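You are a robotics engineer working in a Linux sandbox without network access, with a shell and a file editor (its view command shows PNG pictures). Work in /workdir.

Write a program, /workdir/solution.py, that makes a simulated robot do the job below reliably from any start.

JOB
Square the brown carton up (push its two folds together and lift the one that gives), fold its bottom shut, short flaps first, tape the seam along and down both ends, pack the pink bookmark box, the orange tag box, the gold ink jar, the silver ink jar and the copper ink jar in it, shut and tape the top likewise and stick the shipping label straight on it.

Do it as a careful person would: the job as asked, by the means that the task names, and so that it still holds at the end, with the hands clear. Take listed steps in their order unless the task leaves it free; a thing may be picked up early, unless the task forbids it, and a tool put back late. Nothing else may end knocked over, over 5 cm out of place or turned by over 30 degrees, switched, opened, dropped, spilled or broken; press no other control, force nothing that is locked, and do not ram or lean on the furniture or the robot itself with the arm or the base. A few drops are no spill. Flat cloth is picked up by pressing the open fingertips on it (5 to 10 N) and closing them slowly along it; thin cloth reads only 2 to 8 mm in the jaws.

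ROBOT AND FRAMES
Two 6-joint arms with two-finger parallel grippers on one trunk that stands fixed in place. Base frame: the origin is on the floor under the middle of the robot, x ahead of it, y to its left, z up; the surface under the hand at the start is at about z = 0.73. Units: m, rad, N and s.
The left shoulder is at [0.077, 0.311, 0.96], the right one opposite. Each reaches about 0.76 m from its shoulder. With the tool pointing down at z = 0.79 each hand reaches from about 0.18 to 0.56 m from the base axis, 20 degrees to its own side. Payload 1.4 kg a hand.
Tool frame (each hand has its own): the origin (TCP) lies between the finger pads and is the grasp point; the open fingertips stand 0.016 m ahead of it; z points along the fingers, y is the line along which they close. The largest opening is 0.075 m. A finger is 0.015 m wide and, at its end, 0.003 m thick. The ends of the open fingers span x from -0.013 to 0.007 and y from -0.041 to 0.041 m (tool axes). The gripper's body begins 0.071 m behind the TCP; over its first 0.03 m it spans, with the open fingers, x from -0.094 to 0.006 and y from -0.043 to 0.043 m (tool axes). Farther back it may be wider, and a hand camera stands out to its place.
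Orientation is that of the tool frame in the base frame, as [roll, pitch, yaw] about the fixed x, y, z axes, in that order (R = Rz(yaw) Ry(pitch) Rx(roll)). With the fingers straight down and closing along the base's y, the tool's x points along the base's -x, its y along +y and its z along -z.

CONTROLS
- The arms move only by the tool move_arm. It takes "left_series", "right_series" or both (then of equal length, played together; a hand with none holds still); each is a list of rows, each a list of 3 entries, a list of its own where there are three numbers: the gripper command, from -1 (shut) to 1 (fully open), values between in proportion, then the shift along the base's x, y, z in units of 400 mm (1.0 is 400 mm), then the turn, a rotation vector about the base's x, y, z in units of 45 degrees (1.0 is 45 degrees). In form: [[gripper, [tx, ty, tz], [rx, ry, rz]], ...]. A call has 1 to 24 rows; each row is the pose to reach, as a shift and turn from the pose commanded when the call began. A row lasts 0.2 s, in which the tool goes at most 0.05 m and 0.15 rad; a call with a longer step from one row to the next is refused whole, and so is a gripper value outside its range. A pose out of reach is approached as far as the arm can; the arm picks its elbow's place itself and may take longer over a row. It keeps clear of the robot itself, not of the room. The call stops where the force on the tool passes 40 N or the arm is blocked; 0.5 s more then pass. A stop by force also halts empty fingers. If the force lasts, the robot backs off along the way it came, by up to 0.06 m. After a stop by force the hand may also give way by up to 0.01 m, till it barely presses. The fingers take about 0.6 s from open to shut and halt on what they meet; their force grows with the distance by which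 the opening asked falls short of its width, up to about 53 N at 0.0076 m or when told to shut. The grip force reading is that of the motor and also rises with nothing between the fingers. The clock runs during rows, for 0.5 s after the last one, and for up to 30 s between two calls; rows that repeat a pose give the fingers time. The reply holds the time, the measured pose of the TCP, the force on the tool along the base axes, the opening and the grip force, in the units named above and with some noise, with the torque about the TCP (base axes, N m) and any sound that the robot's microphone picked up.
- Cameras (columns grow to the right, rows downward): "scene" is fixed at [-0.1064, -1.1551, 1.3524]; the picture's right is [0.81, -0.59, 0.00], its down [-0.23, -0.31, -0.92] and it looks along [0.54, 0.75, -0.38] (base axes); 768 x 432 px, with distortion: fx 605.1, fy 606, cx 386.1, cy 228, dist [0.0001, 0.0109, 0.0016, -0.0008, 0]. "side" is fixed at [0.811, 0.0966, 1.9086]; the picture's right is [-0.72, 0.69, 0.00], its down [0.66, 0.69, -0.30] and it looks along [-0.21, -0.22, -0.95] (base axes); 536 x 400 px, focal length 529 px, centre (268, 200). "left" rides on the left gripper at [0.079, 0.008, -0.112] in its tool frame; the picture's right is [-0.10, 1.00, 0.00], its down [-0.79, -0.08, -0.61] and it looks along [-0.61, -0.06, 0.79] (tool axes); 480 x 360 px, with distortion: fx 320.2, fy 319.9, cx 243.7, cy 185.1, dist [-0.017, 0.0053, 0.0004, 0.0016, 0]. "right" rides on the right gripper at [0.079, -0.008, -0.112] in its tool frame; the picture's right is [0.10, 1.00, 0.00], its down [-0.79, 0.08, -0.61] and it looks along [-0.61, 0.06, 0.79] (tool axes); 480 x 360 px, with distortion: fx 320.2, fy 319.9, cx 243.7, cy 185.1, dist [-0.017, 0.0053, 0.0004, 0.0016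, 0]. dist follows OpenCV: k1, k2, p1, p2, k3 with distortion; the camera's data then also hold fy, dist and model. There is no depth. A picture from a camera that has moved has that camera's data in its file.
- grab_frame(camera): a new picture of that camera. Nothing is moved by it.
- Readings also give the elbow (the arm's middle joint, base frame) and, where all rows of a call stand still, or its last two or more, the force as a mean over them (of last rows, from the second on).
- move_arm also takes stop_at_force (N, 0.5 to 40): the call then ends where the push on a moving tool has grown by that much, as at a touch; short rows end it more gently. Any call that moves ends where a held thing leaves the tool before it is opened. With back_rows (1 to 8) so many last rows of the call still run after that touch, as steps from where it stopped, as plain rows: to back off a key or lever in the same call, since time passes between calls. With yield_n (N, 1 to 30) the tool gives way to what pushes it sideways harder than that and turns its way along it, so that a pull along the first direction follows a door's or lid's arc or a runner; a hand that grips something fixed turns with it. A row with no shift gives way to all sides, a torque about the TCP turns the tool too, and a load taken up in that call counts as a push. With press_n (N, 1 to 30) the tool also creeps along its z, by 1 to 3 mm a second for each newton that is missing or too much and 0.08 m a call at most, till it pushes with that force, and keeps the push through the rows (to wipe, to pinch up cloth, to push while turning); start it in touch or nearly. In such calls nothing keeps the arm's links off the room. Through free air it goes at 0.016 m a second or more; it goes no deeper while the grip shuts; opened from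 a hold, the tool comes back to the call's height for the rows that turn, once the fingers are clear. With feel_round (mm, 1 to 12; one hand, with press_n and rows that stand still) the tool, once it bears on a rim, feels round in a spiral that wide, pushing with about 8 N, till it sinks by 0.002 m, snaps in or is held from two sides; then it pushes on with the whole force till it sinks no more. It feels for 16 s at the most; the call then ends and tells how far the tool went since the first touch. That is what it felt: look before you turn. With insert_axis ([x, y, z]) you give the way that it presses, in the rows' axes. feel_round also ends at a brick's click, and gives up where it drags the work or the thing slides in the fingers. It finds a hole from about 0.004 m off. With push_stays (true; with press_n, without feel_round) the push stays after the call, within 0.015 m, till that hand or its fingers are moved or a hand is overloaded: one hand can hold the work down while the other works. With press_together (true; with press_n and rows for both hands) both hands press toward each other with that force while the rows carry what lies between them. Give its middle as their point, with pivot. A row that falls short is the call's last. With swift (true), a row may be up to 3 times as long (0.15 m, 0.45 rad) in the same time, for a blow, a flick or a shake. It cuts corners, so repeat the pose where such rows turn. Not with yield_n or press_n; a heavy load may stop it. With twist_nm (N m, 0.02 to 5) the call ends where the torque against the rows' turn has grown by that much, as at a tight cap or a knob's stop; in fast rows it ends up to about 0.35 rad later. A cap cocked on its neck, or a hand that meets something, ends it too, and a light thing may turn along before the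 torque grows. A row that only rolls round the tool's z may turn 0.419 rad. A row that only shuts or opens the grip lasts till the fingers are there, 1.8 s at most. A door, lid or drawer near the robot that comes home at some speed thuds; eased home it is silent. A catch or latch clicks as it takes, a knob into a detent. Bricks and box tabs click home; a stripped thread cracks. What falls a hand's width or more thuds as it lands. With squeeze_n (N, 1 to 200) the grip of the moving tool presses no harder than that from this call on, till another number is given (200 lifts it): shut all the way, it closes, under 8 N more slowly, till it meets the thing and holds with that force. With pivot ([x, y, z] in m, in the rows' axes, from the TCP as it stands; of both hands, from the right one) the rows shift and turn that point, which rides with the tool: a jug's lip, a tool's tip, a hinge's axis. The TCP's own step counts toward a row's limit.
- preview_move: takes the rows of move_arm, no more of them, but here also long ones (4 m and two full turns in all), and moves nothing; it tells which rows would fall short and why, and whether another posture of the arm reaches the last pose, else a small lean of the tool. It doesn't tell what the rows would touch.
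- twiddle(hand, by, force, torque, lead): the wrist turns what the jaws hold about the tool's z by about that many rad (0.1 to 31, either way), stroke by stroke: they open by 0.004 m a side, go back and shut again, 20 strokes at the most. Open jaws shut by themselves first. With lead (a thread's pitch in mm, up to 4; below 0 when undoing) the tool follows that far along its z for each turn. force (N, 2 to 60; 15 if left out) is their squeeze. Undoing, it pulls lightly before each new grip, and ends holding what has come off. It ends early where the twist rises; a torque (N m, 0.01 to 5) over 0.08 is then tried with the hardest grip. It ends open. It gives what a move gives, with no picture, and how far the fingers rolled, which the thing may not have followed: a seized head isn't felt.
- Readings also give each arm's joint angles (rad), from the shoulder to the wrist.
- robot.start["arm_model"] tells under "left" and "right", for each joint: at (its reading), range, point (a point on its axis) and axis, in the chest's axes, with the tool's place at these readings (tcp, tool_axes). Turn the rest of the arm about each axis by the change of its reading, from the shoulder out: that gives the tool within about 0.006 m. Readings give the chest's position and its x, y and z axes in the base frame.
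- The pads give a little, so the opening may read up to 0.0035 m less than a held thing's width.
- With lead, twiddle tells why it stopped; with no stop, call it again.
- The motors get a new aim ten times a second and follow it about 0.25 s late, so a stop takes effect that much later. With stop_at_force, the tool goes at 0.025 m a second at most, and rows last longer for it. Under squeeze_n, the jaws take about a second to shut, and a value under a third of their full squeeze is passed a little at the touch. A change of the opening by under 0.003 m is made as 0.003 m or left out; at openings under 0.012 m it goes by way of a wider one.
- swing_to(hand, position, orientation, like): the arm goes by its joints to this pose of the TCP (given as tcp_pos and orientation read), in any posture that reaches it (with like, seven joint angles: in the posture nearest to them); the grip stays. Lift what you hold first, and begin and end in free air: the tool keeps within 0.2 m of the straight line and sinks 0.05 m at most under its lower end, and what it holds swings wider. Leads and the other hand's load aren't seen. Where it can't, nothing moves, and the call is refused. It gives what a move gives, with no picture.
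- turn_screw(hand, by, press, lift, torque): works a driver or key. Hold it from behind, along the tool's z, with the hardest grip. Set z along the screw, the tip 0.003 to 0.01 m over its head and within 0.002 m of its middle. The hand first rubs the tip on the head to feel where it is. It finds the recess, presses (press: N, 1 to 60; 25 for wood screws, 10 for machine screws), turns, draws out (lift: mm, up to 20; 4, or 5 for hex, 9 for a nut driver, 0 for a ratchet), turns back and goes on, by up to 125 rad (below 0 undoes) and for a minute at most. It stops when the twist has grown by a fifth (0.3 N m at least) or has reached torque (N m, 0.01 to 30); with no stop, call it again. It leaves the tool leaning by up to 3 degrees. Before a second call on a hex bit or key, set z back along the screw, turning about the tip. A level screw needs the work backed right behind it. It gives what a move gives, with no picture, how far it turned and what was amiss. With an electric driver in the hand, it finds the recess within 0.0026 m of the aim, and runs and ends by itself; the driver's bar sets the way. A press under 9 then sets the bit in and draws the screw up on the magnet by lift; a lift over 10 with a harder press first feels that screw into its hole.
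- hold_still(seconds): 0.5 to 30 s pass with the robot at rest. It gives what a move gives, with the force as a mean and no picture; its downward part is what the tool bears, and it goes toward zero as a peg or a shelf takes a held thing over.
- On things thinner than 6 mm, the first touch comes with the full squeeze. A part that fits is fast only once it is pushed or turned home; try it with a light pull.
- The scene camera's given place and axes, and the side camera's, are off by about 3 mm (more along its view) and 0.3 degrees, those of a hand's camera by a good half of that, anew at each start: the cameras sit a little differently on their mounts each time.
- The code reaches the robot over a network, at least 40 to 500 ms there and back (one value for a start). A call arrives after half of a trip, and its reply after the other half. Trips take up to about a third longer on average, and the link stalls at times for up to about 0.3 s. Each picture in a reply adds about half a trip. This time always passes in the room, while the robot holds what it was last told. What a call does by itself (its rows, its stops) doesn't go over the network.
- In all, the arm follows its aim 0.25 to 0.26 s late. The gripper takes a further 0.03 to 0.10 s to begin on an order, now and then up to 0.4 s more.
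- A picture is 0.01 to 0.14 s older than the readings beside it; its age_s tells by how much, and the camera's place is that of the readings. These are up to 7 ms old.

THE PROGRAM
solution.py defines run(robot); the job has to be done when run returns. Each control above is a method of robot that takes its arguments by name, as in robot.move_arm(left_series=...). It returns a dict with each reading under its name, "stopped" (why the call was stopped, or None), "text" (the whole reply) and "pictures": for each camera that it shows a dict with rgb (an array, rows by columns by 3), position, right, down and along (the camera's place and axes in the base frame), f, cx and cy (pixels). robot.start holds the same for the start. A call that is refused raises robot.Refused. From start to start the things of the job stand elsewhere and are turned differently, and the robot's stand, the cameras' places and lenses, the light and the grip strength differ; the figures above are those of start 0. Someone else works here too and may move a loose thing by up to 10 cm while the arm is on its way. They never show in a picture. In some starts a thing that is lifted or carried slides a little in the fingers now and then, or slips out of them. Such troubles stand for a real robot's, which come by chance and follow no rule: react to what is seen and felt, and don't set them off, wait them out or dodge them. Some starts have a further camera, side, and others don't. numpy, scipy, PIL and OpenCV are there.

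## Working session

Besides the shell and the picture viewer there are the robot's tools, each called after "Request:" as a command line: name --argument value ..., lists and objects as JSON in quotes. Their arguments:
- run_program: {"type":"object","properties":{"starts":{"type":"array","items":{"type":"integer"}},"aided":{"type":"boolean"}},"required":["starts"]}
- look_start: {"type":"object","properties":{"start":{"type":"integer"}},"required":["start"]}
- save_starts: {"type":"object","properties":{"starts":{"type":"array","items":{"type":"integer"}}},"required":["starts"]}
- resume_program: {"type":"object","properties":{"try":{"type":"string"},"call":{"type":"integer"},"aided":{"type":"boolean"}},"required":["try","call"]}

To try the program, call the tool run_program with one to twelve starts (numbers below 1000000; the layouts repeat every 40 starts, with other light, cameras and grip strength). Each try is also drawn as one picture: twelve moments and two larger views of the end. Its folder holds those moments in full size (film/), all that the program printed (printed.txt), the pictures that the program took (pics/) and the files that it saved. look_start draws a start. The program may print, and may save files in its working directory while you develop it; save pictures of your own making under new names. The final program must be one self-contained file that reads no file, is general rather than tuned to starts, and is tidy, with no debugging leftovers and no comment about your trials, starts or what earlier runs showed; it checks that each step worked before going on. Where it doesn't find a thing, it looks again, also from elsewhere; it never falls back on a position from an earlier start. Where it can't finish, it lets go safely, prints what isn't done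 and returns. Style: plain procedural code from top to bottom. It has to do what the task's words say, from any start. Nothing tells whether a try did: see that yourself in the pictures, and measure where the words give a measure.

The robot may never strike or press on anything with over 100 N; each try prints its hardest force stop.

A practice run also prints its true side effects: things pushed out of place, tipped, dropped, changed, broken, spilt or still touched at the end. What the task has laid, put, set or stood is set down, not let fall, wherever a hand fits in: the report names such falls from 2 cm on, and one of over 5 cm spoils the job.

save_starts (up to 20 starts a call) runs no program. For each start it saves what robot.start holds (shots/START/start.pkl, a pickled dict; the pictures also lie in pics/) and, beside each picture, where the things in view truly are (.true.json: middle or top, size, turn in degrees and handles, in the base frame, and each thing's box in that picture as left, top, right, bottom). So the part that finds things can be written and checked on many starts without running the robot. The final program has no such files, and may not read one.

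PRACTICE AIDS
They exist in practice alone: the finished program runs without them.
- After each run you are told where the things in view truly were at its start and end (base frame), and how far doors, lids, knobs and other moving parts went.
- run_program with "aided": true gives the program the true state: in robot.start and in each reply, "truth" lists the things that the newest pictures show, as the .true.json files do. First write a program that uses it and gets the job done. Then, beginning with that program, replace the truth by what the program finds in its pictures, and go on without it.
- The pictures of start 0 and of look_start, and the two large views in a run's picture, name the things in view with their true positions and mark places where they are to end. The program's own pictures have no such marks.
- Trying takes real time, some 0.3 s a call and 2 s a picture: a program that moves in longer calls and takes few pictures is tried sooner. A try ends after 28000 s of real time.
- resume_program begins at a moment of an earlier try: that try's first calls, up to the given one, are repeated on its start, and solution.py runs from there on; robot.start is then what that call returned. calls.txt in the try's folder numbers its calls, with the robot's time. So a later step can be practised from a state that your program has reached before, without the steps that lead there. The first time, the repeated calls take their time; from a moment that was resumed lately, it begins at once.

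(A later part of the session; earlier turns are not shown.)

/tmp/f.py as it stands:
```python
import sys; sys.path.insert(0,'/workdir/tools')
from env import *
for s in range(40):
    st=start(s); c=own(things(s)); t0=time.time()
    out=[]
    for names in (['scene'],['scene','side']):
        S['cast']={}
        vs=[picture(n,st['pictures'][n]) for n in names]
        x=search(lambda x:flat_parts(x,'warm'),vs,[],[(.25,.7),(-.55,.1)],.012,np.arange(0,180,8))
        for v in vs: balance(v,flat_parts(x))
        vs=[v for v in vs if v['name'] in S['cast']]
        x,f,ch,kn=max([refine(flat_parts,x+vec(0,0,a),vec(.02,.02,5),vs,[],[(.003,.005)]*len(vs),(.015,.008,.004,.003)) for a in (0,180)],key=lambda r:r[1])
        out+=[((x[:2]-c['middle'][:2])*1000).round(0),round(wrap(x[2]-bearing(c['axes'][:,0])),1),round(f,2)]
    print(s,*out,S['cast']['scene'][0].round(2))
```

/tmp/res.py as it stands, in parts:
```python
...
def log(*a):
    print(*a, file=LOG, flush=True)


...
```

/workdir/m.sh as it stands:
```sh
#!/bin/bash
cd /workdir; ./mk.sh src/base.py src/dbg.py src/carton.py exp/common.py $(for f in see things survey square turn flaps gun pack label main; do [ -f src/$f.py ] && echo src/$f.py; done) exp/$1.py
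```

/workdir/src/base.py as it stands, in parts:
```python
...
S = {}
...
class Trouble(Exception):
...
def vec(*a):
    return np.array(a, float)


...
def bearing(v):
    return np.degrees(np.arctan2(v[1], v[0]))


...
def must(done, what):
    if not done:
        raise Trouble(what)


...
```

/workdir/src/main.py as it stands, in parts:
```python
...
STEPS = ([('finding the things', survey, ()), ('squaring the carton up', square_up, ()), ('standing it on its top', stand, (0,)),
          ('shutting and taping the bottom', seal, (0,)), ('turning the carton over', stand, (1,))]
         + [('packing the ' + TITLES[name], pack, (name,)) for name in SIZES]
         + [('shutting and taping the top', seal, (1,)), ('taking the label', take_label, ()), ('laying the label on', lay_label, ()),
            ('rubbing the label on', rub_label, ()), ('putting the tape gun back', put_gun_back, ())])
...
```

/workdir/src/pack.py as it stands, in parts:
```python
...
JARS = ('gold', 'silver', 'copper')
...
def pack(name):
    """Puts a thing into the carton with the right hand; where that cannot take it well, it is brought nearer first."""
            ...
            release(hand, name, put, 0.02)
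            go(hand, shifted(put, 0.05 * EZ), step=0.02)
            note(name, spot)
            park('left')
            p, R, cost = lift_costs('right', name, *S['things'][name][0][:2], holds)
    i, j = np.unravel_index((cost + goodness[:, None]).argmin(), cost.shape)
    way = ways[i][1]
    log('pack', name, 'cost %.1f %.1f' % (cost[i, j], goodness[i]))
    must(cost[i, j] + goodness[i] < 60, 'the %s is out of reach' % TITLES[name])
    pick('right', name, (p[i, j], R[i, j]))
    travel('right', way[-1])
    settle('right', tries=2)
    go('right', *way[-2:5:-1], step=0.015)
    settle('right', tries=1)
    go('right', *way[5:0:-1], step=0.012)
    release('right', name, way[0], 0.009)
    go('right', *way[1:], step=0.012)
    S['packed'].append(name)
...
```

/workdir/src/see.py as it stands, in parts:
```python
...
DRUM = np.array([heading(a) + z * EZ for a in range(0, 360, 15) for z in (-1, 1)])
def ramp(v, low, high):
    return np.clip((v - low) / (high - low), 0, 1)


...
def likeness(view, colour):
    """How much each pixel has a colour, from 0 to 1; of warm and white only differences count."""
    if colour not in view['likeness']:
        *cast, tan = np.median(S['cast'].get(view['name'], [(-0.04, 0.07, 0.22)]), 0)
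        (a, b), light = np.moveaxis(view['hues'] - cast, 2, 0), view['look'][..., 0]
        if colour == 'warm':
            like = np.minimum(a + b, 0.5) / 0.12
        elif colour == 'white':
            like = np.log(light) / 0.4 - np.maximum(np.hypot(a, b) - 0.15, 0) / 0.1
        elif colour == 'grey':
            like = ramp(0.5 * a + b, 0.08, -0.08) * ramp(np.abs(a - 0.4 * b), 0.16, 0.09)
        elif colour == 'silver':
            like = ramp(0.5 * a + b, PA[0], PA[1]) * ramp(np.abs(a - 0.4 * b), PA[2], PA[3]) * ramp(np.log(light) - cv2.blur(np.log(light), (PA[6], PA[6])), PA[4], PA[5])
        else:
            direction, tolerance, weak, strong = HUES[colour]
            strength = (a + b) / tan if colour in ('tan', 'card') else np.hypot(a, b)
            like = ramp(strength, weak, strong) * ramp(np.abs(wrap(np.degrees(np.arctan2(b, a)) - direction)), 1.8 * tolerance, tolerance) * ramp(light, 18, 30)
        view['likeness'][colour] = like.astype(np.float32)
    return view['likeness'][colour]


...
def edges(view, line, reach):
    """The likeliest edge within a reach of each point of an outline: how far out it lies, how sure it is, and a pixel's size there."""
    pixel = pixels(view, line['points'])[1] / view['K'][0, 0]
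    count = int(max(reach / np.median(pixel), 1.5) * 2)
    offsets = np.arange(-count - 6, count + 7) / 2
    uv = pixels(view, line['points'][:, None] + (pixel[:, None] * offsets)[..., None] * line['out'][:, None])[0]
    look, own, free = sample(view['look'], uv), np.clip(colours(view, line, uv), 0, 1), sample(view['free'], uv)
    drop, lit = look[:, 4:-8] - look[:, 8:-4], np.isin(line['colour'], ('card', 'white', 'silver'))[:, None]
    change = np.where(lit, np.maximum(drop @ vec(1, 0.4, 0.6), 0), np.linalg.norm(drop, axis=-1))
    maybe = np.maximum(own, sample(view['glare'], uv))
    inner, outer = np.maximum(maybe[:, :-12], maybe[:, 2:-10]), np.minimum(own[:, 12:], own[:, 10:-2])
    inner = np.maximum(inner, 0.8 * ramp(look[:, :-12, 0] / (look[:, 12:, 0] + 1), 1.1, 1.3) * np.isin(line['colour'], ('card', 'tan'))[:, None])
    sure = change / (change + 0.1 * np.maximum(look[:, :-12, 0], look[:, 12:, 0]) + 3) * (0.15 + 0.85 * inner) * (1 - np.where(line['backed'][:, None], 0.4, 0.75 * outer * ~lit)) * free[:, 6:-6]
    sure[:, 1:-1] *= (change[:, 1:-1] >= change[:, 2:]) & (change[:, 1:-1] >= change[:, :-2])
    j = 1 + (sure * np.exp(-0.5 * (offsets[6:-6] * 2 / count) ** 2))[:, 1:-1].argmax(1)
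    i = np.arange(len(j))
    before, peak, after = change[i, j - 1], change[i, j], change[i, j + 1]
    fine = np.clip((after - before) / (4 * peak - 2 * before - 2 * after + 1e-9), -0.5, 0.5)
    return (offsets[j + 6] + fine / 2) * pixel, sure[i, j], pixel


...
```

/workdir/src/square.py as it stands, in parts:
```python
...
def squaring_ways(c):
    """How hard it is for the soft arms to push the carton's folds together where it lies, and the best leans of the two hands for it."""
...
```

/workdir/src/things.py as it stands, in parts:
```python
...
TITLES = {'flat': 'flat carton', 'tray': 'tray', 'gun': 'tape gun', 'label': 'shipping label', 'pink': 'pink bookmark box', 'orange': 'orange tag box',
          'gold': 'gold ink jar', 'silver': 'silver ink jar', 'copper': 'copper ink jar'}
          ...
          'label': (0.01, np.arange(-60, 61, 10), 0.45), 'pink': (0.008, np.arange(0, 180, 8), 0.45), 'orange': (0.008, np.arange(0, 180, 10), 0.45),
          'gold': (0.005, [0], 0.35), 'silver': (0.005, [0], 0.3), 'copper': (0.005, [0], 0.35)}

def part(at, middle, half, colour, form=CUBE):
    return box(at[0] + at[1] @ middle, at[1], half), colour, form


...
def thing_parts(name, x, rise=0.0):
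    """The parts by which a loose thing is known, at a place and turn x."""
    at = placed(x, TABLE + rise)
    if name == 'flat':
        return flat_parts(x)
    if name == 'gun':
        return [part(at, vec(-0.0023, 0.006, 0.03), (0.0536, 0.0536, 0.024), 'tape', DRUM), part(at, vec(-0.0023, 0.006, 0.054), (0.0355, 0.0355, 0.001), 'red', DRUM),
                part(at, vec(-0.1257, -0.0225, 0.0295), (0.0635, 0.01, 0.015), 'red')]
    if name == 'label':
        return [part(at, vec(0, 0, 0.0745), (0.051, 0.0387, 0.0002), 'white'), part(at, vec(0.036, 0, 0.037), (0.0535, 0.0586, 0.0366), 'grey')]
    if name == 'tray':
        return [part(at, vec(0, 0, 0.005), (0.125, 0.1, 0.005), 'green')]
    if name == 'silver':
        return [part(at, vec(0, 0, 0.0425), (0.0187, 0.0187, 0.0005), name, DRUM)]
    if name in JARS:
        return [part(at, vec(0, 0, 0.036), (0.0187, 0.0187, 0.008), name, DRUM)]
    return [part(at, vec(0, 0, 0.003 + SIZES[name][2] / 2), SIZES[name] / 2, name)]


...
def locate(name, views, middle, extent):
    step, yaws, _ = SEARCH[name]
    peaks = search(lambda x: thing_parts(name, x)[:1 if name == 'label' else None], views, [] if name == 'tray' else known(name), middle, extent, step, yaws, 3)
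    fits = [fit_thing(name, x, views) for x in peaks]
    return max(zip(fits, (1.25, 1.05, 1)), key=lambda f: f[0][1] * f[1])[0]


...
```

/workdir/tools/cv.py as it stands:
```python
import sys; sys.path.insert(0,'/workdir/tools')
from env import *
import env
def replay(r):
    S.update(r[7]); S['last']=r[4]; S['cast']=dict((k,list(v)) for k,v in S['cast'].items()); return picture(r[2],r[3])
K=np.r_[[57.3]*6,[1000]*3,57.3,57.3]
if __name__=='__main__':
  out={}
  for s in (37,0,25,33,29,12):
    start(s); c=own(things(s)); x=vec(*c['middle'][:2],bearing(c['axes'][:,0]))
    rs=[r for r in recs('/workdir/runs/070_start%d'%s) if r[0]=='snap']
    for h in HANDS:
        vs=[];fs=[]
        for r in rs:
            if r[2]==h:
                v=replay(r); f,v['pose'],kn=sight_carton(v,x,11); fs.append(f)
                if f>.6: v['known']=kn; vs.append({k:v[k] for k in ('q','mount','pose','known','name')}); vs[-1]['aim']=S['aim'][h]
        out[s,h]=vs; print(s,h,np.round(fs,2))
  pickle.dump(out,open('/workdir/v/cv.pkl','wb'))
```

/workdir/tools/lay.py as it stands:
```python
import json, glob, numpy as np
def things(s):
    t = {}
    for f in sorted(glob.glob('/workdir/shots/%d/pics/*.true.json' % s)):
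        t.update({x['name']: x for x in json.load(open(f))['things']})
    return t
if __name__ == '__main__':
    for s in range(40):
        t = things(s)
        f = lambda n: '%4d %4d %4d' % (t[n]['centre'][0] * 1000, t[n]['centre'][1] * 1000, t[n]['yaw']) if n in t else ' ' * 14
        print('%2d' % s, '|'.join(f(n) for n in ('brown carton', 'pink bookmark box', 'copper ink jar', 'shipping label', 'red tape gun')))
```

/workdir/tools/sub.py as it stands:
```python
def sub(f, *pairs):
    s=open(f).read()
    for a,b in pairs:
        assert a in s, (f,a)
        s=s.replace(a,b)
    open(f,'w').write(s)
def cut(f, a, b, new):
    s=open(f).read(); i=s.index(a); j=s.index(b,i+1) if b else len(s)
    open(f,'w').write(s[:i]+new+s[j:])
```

View /workdir/v/a.png

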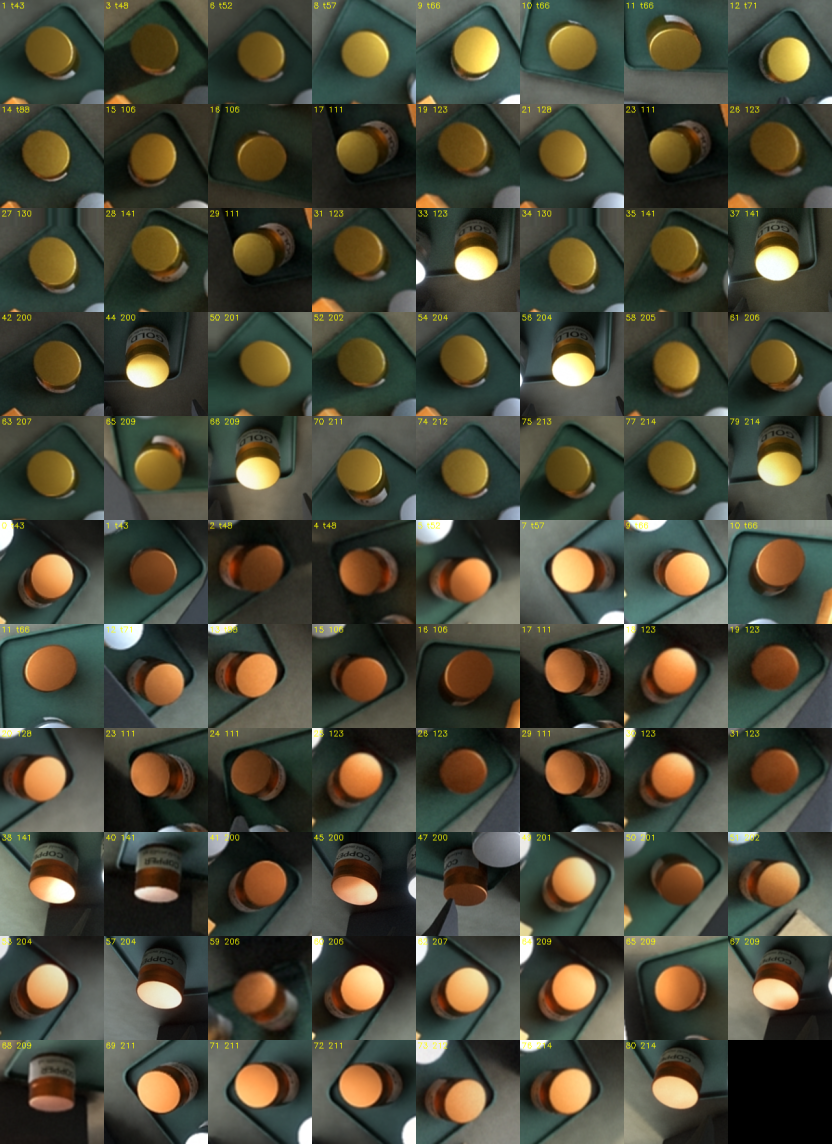

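```bash
cd /workdir && python3 - <<'E'
exec(open('tools/sub.py').read())
sub('src/see.py',("('card', 'white', 'silver'))","('card', 'white') + JARS)"))
sub('src/things.py',("""    if name == 'silver':
        return [part(at, vec(0, 0, 0.0425), (0.0187, 0.0187, 0.0005), name, DRUM)]
    if name in JARS:
        return [part(at, vec(0, 0, 0.036), (0.0187, 0.0187, 0.008), name, DRUM)]
""","""    if name in JARS:
        return [part(at, vec(0, 0, 0.0425), (0.0187, 0.0187, 0.0005), name, DRUM)]
"""),("'gold': (0.005, [0], 0.35), 'silver': (0.005, [0], 0.3), 'copper': (0.005, [0], 0.35)}","'gold': (0.005, [0], 0.55), 'silver': (0.005, [0], 0.55), 'copper': (0.005, [0], 0.55)}"))
E
cd tools; for n in silver gold copper; do V=1 python3 je.py $n; done
```

```text
n 74 fit>=1: 71  median s 1.44, q10 1.34, err med 4.3 max 11.5
locate right 74 (sure 72), wrong & sure 0; false finds sure 3 max 1.00
/080_start48 [  2.   766.81   1.2    3.73   1.2    3.77   0.38  71.94   0.05]
/080_start48 [  4.   734.29   1.1    0.82   1.1    0.86   0.42  87.36   0.13]
082_start123 [  19.   1015.16    0.81    7.48    1.44    8.03    0.33   81.36    0.57]
089_start111 [ 23.   614.12   1.44   5.03   1.44   5.21   1.   167.68   0.24]
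089_start141 [ 28.   955.37   1.44   8.55   1.44   8.67   1.   154.58   0.12]
095_start141 [ 36.   331.41   0.96   5.63   0.96   5.97   0.38 150.8    0.39]
098_start204 [  54.   1028.54    1.43    4.67    1.43    4.76    1.    157.18    0.09]
098_start204 [ 55.   643.4    0.96  11.49   0.91  11.77   0.63  77.89   0.28]
n 40 fit>=1: 40  median s 1.44, q10 1.39, err med 4.3 max 9.3
locate right 37 (sure 37), wrong & sure 0; false finds sure 0 max 0.72
095_start123 [ 33.   826.05   1.44   6.92   0.72  13.66   0.   282.84  13.52]
098_start204 [ 56.   825.76   1.44   4.01   0.72  10.11   0.   282.84  13.87]
098_start209 [ 66.   789.92   1.44   3.38   0.81  12.22   0.   282.84  15.08]
n 47 fit>=1: 45  median s 1.44, q10 1.35, err med 5.2 max 14.7
locate right 37 (sure 37), wrong & sure 1; false finds sure 0 max 0.99
/080_start57 [  7.   748.53   1.44   2.87   0.72  98.9    0.77  98.96  96.1 ]
095_start141 [  40.   1042.34    0.12    5.75    0.79   38.67    0.78   39.1    44.28]
098_start200 [ 47.   893.57   1.35   6.77   1.1   13.99   0.   265.75  20.54]
098_start201 [ 49.   631.94   1.1    2.34   0.86   9.93   0.57 120.42  11.82]
098_start204 [ 53.   306.08   1.15   5.63   0.86  21.75   0.53  97.31  17.21]
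098_start204 [ 57.   831.87   1.34   5.21   0.77  17.29   0.   282.84  15.69]
098_start207 [ 62.   820.49   1.44   3.29   0.67  17.59   0.72  96.64  14.38]
098_start209 [  67.   1042.34    1.44    5.21    0.77   12.47    0.    282.84   17.41]
098_start209 [ 68.   894.6    0.62  14.68   0.73  22.51   0.65  37.54   7.83]
098_start214 [  80.   1031.61    1.44    3.01    0.67   19.25    0.    282.84   16.27]
```

```bash
cd /workdir && python3 - <<'E'
exec(open('tools/sub.py').read())
sub('src/see.py',("('card', 'white') + JARS)","('card', 'white', 'silver'))"))
sub('src/things.py',("""    if name in JARS:
        return [part(at, vec(0, 0, 0.0425), (0.0187, 0.0187, 0.0005), name, DRUM)]
""","""    if name == 'silver':
        return [part(at, vec(0, 0, 0.0425), (0.0187, 0.0187, 0.0005), name, DRUM)]
    if name in JARS:
        return [part(at, vec(0, 0, 0.0355), (0.0187, 0.0187, 0.007), name, DRUM), part(at, vec(0, 0, 0.0428), (0.0187, 0.0187, 0.0002), 'white', DRUM)]
"""),("[:1 if name == 'label' else None]","[:None if name == 'gun' else 1]"),
("'gold': (0.005, [0], 0.55), 'silver': (0.005, [0], 0.55), 'copper': (0.005, [0], 0.55)}","'gold': (0.005, [0], 0.52), 'silver': (0.005, [0], 0.52), 'copper': (0.005, [0], 0.52)}"))
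E
grep -n "locate(\|seek(" src/*.py; cd tools; for n in gold copper; do V=1 python3 je.py $n; done
```

```text
src/label.py:23:    seek('label', [look_down(S['at']['label'], hand='left')])
src/main.py:36:        seek('gun', [picture(name) for name in S['fixed']])
src/pack.py:144:        seek(name, [picture(camera) for camera in S['fixed']])
src/survey.py:139:        seek(name, views)
src/things.py:90:def locate(name, views, middle, extent):
src/things.py:124:def seek(name, views):
src/things.py:129:        x, sureness = locate(name, views, vec(0.5, -0.18), (0.32, 0.62))
src/things.py:141:        x, sureness = max((x, sureness), locate(name, views, old, (0.12, 0.12)), key=lambda f: f[1])
src/things.py:145:        seek(name, views + [picture(camera) for camera in S['fixed']])
n 40 fit>=1: 39  median s 1.67, q10 1.58, err med 4.2 max 9.3
locate right 39 (sure 39), wrong & sure 1; false finds sure 0 max 0.96
089_start141 [ 28.   955.37   0.81   9.29   1.62   7.85   0.54  78.34  11.76]
n 47 fit>=1: 45  median s 1.59, q10 1.48, err med 5.1 max 9.6
locate right 46 (sure 44), wrong & sure 1; false finds sure 2 max 1.14
/081_start66 [ 10.   984.03   1.52   6.33   1.54   6.41   1.03  58.73   0.1 ]
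095_start141 [  40.   1042.34    0.78    2.93    0.79    1.45    0.71   39.7     1.65]
098_start202 [ 51.   837.48   1.52   3.81   1.52   4.09   1.14 130.7    0.29]
098_start204 [ 53.   306.08   1.43   5.75   1.15  16.28   0.66 135.32  11.29]
098_start209 [ 68.   894.6    0.82   2.09   0.82   1.74   0.6   39.18   0.34]
```

```bash
cd /workdir && python3 - <<'E'
exec(open('tools/sub.py').read())
sub('src/see.py',("ramp(0.5 * a + b, PA[0], PA[1]) * ramp(np.abs(a - 0.4 * b), PA[2], PA[3]) * ramp(np.log(light) - cv2.blur(np.log(light), (PA[6], PA[6])), PA[4], PA[5])",
"ramp(0.5 * a + b, 0.2, 0.08) * ramp(np.abs(a - 0.4 * b), 0.22, 0.12) * ramp(np.log(light) - cv2.blur(np.log(light), (121, 121)), 0, 0.4)"))
sub('src/pack.py',("""    must(cost[i, j] + goodness[i] < 60, 'the %s is out of reach' % TITLES[name])
""","""    if cost[i, j] + goodness[i] > 60:
        del S['things'][name]
        raise Trouble('the %s is out of reach' % TITLES[name])
"""))
E
cd tools; python3 je.py silver; cat sl.py; python3 sl.py 098_start20{2,4,5,6} 098_start211 095_start141 2>&1 | head -120
```

```text
n 74 fit>=1: 73  median s 1.52, q10 1.42, err med 4.3 max 11.5
locate right 74 (sure 73), wrong & sure 0; false finds sure 7 max 1.06
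from cv import *
import glob,re
np.set_printoptions(precision=0,suppress=True,linewidth=200,legacy='1.25')
for d in sorted(sum([glob.glob('/workdir/runs/'+a+'*') for a in sys.argv[1:]],[])):
    L=open(d+'/log.txt').read().split('\n'); want={}
    for i,l in enumerate(L):
        if l.startswith('slide') and '0.736' in l:
            blk=[]
            for m in L[i+1:]:
                if m.startswith(('squaring','STEP','slide','TROUBLE')): break
                blk.append(m)
            j=[k for k,m in enumerate(blk) if 'span' in m]
            if not j: continue
            n=int(re.search(r'#(\d+)',[m for m in blk[:j[0]] if '#' in m][-1]).group(1))
            want[n]=[int(blk[k].split()[1]) for k in j]
    prev=None
    for r in recs(d):
        if r[0]=='move' and r[1]>max(list(want)+[0]): break
        if r[0]=='move' and r[1]+2 in want or r[0]=='move' and r[1]+1 in want or r[0]=='move' and r[1] in want:
            S.update(r[3]); S['last']=r[2]
            if r[1]+2 in want:
                u=unit((tip('left')-tip('right'))*vec(1,1,0)); txt=[]; zs={h:[] for h in HANDS}
                for h,into in (('left',-u),('right',u)):
                    p,R=goal(h); C=p+TIP_CORNERS@R.T
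                    lead_=C[(C@into).argmax()]
                    txt.append('%s lean %3.0f side %3.0f x.into %.1f ramp %.1f'%(h[0],np.degrees(np.arctan2(R[:,2]@into,-R[2,2])),np.degrees(np.arcsin(R[:,2]@cross(EZ,into))),R[:,0]@into,1000*(lead_[2]-C[:,2].min())))
            for h in HANDS:
                p,R=pose(h); zs[h].append(round(1000*((p+TIP_CORNERS@R.T)[:,2].min()-TABLE)))
            if r[1] in want: print(d[-3:],r[1],' | '.join(t+' z%s'%zs[h] for t,h in zip(txt,HANDS)),want[r[1]])
141 65 l lean  40 side   1 x.into -0.2 ramp 4.8 z[1, 2, 7] | r lean  31 side -26 x.into 0.4 ramp 2.3 z[0, -2, -1] [-26]
141 79 l lean  40 side   1 x.into -0.5 ramp 6.5 z[1, -1, 1] | r lean  31 side -26 x.into 0.9 ramp 5.8 z[1, 0, 0] [-7, -9, -27]
141 95 l lean  30 side   4 x.into 0.1 ramp 2.0 z[2, -2, 0] | r lean  39 side  -9 x.into 0.5 ramp 7.5 z[2, 2, 2] [-5, -7, -9, -11]
202 65 l lean  40 side   5 x.into -0.2 ramp 5.1 z[1, 1, 6] | r lean  23 side -34 x.into 0.3 ramp 1.8 z[-1, -1, -1] [-24]
202 79 l lean  40 side   6 x.into -0.1 ramp 5.1 z[0, 0, 1] | r lean  34 side -22 x.into 0.3 ramp 2.4 z[-2, -1, -1] [-9, -46]
202 93 l lean   3 side  30 x.into 0.6 ramp 1.3 z[3, -1, 0] | r lean  15 side -38 x.into 0.9 ramp 3.8 z[0, 1, 1] [5, 5, 5, 5]
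204 64 l lean  38 side  14 x.into 0.1 ramp 2.4 z[1, 2, 3] | r lean  31 side -27 x.into 0.5 ramp 7.3 z[2, 2, 2] [-2, -5, -26]
205 64 l lean  39 side   9 x.into -0.1 ramp 5.1 z[0, 3, 11] | r lean  26 side -31 x.into 0.5 ramp 2.3 z[-2, -1, -2] [-33]
205 78 l lean  33 side  23 x.into 0.0 ramp 1.8 z[2, 3, 9] | r lean  13 side -38 x.into 0.9 ramp 3.8 z[1, -1, -1] [-23]
205 91 l lean  22 side  35 x.into 0.3 ramp 1.7 z[1, 2, 12] | r lean  14 side -38 x.into 0.9 ramp 3.8 z[1, -1, -1] [-33]
205 103 l lean   0 side   0 x.into 0.6 ramp 0.0 z[19, 19, 20] | r lean  29 side -28 x.into 0.7 ramp 6.8 z[4, 1, 2] [4, 2, -35]
206 63 l lean  40 side  -6 x.into -0.6 ramp 6.7 z[2, 2, 14] | r lean  -1 side -30 x.into 0.8 ramp 3.5 z[3, 3, 3] [-14, -45]
206 78 l lean  28 side -10 x.into -0.3 ramp 2.0 z[0, -2, -2] | r lean   2 side -40 x.into 0.6 ramp 5.6 z[3, 3, 3] [8, 7, 3, 2]
211 65 l lean  39 side  -8 x.into -0.5 ramp 4.8 z[1, 2, 12] | r lean   9 side -39 x.into 0.4 ramp 6.7 z[6, 5, 4] [-13, -28]
```

```bash
cd /workdir && ./m.sh full >/dev/null; cat tools/dry.py | head -80; cat tools/dsq.sh; ls shots | tr '\n' ' '
```

```text
"""dry.py layouts...: plays solution.py with an ideal arm and ideal eyes to find errors and reach problems"""
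import sys, os, pickle, copy, io, re, time, numpy as np, contextlib
from scipy.spatial.transform import Rotation as Ro
sys.path.insert(0, '/workdir/tools')
os.makedirs('/tmp/dry%d'%os.getpid(), exist_ok=True); os.chdir('/tmp/dry%d'%os.getpid())
from lay import things
LAY=pickle.load(open('/workdir/v/layouts.pkl','rb'))
class Robot:
    class Refused(Exception): pass
    def __init__(s, n):
        s.start = pickle.load(open('/workdir/shots/%d/start.pkl' % n, 'rb')); s.n = 0
        s.now = copy.deepcopy({k: v for k, v in s.start.items() if k != 'pictures'})
    def reply(s):
        s.n += 1
        return dict(s.now, stopped=None, text='', pictures={})
    def move_arm(s, **k):
        s.now=dict(s.now)
        for h in ('left', 'right'):
            rows = k.get(h + '_series')
            if not rows: continue
            assert 1 <= len(rows) <= 24
            p,R=G['forward'](h,G['S']['want'][h]); s.now[h+'_tcp_pos']=list(p); s.now[h+'_orientation']=list(Ro.from_matrix(R).as_euler('xyz'))
            s.now[h + '_gripper_width'] = max(s.w, (rows[-1][0] + 1) * .0375); n = len(rows)
        s.now['t'] += .2 * n + .5
        return s.reply()
    def hold_still(s, seconds): return s.reply()
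    def grab_frame(s, camera): return dict(s.reply(), pictures={camera: s.start['pictures']['scene']})
def one(n, show):
    global G
    G={}; exec(compile(open(os.environ.get('SOL','/workdir/solution.py')).read(),'solution.py','exec'),G); S=G['S']; r=Robot(n); r.w=.003; L=LAY[n]; lines=[]
    G['log']=lambda *a: lines.append(' '.join(map(str,a))); G['trace']=G['mark']=G['dump']=lambda *a: None
    def survey():
        for h in G['HANDS']: G['park'](h)
        G['note_carton'](G['flat_carton'](L['flat']))
        for k in ('tray','gun','label','pink','orange','gold','silver','copper'): G['note'](k,L[k])
        S['edge'],S['home']=L['edge'],L['gun']; S['own']=S['carton']
        G['fence']()
    G['STEPS'][0]=('survey',survey,())
    G['picture']=lambda name: None
    G['see_flat']=lambda views: S['carton']['opened']<5
    def see(loose=(),free=None):
        if not S['taken']: r.w=.003
        G['note_carton'](G['level'](S['carton'])); return 0
    G['flap_angle']=lambda c,k,v: c['flaps'][k]
    G['see_carton']=see; G['tape_shows']=lambda *a: True; G['find_label']=G['label_berth']
    def recheck(name,hand): r.w=.0218 if name=='gun' else G['SIZES'][name][1]-.001; return np.zeros(3),np.eye(3)
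    G['recheck']=recheck; G['seek']=lambda name,views: G['note'](name,S['at'][name]); G['fit_thing']=lambda name,x,views,rise=0:(x,2)
    lo=G['let_off']
    def let_off(h): lo(h); r.w=.003
    G['let_off']=let_off
    rt=G['roller_to']
    def roller_to(place,lean,force,**kw):
        d=rt(place,lean,force,**kw); f=np.linalg.norm(force)
        if min(abs(f-2.5),abs(f-4))<.01:
            S['creep']=S.get('creep',0)+1
            if S['creep']%6==0: return d+.016*force/f
        return d
    G['roller_to']=roller_to; G['TRIES']=1
    for k,v in PATCH.items(): exec(v,G)
    out=io.StringIO(); t0=time.time()
    with contextlib.redirect_stdout(out): G['run'](r)
    costs=[]
    for l in lines:
        m=re.match(r'(.*?) ?cost ([-0-9. inf]*[0-9f])',l)
        if m: costs.append((m.group(1).split(' ')[0][:2]+''.join(m.group(1).split(' ')[1:2])[:2],max(float(x) for x in m.group(2).split())))
        m=re.match(r'travel (.)\w+ (-[0-9.]+)',l)
        if m and float(m.group(2))<-.004: costs.append(('TR'+m.group(1),-1000*float(m.group(2))))
    print('%2d'%n,'%dc %ds %.0fs'%(r.n,r.now['t'],time.time()-t0),' '.join('%s:%.0f'%c for c in costs if c[1]>LIM),out.getvalue().split('Not done')[0].replace('The carton is packed, taped and labelled.','').replace('\n',' '),flush=True)
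    if show: open('/tmp/drylog.txt','w').write('\n'.join(lines))
LIM=float(os.environ.get('LIM',4)); PATCH={'a':os.environ['PATCH']} if 'PATCH' in os.environ else {}
if __name__=='__main__':
    ns=[int(a) for a in sys.argv[1:]]
    for n in ns: one(n,len(ns)==1)
#!/bin/bash
# dry run of the squaring only
cd /workdir; PATCH="del STEPS[2:]" OMP_NUM_THREADS=1 LIM=${LIM:-3} python3 tools/dry.py "$@"
0 1 10 11 12 13 14 15 16 17 18 19 2 20 21 22 23 24 25 26 27 28 29 3 30 31 32 33 34 35 36 37 38 39 4 5 6 7 8 9 
```

```bash
cd /workdir && cat > /tmp/p.py <<'E'
del STEPS[2:]
_sl=slide
def slide(x,sides,height,force):
    c=S['carton']; a=vec(*c['middle'][:2],bearing(c['axes'][:,0])); c0=squaring_ways(c)[0]
    _sl(x,sides,height,force); c=S['carton']
    print('[%.0f (%.0f %.0f %.0f)->(%.0f %.0f %.0f) %.0f]'%(c0,*(a*[1000,1000,1]),*(1000*c['middle'][:2]),bearing(c['axes'][:,0]),squaring_ways(c)[0]),end='')
E
python3 -c "
import pickle;print(sorted(pickle.load(open('v/layouts.pkl','rb'))))"; (PATCH="$(cat /tmp/p.py)" OMP_NUM_THREADS=1 LIM=0 python3 tools/dry.py $(seq 0 19) > /tmp/a.txt 2>&1 & PATCH="$(cat /tmp/p.py)" OMP_NUM_THREADS=1 LIM=0 python3 tools/dry.py $(seq 20 39) > /tmp/b.txt 2>&1; wait); cat /tmp/a.txt /tmp/b.txt
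```

```text
[0, 1, 2, 3, 4, 5, 6, 7, 8, 9, 10, 11, 12, 13, 14, 15, 16, 17, 18, 19, 20, 21, 22, 23, 24, 25, 26, 27, 28, 29, 30, 31, 32, 33, 34, 35, 36, 37, 38, 39]
 0 49c 93s 2s sl:2 sq0:0 [15 (502 -227 89)->(380 -246 75) 0] 
 1 50c 98s 2s sl:2 sq0:0 [47 (517 -264 118)->(381 -242 75) 0] 
 2 49c 95s 2s sl:2 sq0:0 [24 (502 -169 106)->(361 -219 80) 0] 
 3 51c 92s 2s sl:2 sq10:1 [4 (400 -250 85)->(360 -228 80) 1] 
 4 50c 88s 2s sl:2 sq0:0 [5 (410 -230 90)->(380 -235 75) 1] 
 5 50c 97s 2s sl:2 sq0:0 [10 (434 -223 99)->(360 -233 80) 1] 
 6 51c 92s 2s sl:2 sq10:2 [19 (428 -256 121)->(380 -277 75) 2] 
 7 50c 93s 2s sl:2 sq0:0 [5 (449 -224 78)->(380 -235 75) 1] 
 8 49c 95s 2s sl:2 sq0:0 [25 (466 -164 116)->(360 -215 80) 0] 
 9 49c 94s 2s sl:2 sq0:0 [14 (494 -220 92)->(380 -238 75) 0] 
10 50c 89s 2s sl:2 sq0:0 [8 (417 -244 96)->(360 -228 80) 0] 
11 51c 93s 2s sl:2 sq10:4 [6 (340 -318 102)->(360 -302 80) 4] 
12 49c 97s 2s sl:2 sq0:1 [28 (515 -135 103)->(407 -167 80) 1] 
13 39c 71s 1s sq0:3  
14 49c 92s 2s sl:2 sq0:1 [5 (470 -149 90)->(360 -177 85) 1] 
15 51c 91s 2s sl:2 sq20:1 [6 (324 -224 76)->(380 -255 75) 1] 
16 49c 92s 2s sl:2 sq0:1 [21 (496 -183 103)->(409 -224 80) 1] 
17 39c 71s 1s sq0:4  
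18 39c 71s 1s sq40:3  
19 49c 93s 2s sl:2 sq0:0 [5 (460 -180 90)->(360 -215 80) 0] 
20 39c 75s 1s sq0:2  
21 49c 93s 2s sl:2 sq0:1 [13 (478 -263 89)->(380 -260 75) 1] 
22 50c 93s 2s sl:2 sq0:0 [13 (454 -208 101)->(360 -191 85) 0] 
23 50c 88s 2s sl:8 sq10:4 [81 (371 -258 89)->(360 -295 80) 4] 
24 49c 94s 2s sl:2 sq10:1 [22 (510 -231 97)->(413 -235 75) 1] 
25 38c 76s 1s sq0:2  
26 61c 115s 2s sl:11 sl:2 sq0:1 [inf (492 -86 -175)->(419 -142 120) 19][19 (419 -142 120)->(380 -172 85) 1] 
27 49c 92s 2s sl:2 sq0:0 [15 (407 -209 90)->(380 -235 75) 1] 
28 50c 88s 2s sl:2 sq10:5 [9 (386 -323 94)->(360 -333 80) 5] 
29 39c 72s 1s sq0:7  
30 49c 97s 2s sl:2 sq0:0 [36 (534 -165 108)->(360 -191 85) 0] 
31 49c 93s 2s sl:2 sq30:3 [28 (528 -249 97)->(455 -235 75) 3] 
32 39c 72s 1s sq20:2  
33 50c 91s 2s sl:2 sq0:1 [12 (364 -118 80)->(380 -176 85) 1] 
34 50c 94s 2s sl:4 sq20:5 [42 (446 -326 129)->(360 -335 75) 5] 
35 49c 92s 2s sl:3 sq10:1 [29 (426 -229 98)->(380 -264 75) 1] 
36 49c 91s 2s sl:2 sq10:1 [16 (510 -230 90)->(405 -235 75) 1] 
37 49c 93s 2s sl:2 sq0:0 [9 (460 -230 90)->(380 -235 75) 1] 
38 49c 92s 2s sl:2 sq10:1 [16 (510 -230 90)->(405 -235 75) 1] 
39 49c 94s 2s sl:2 sq0:0 [9 (460 -230 90)->(380 -235 75) 1] 
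```

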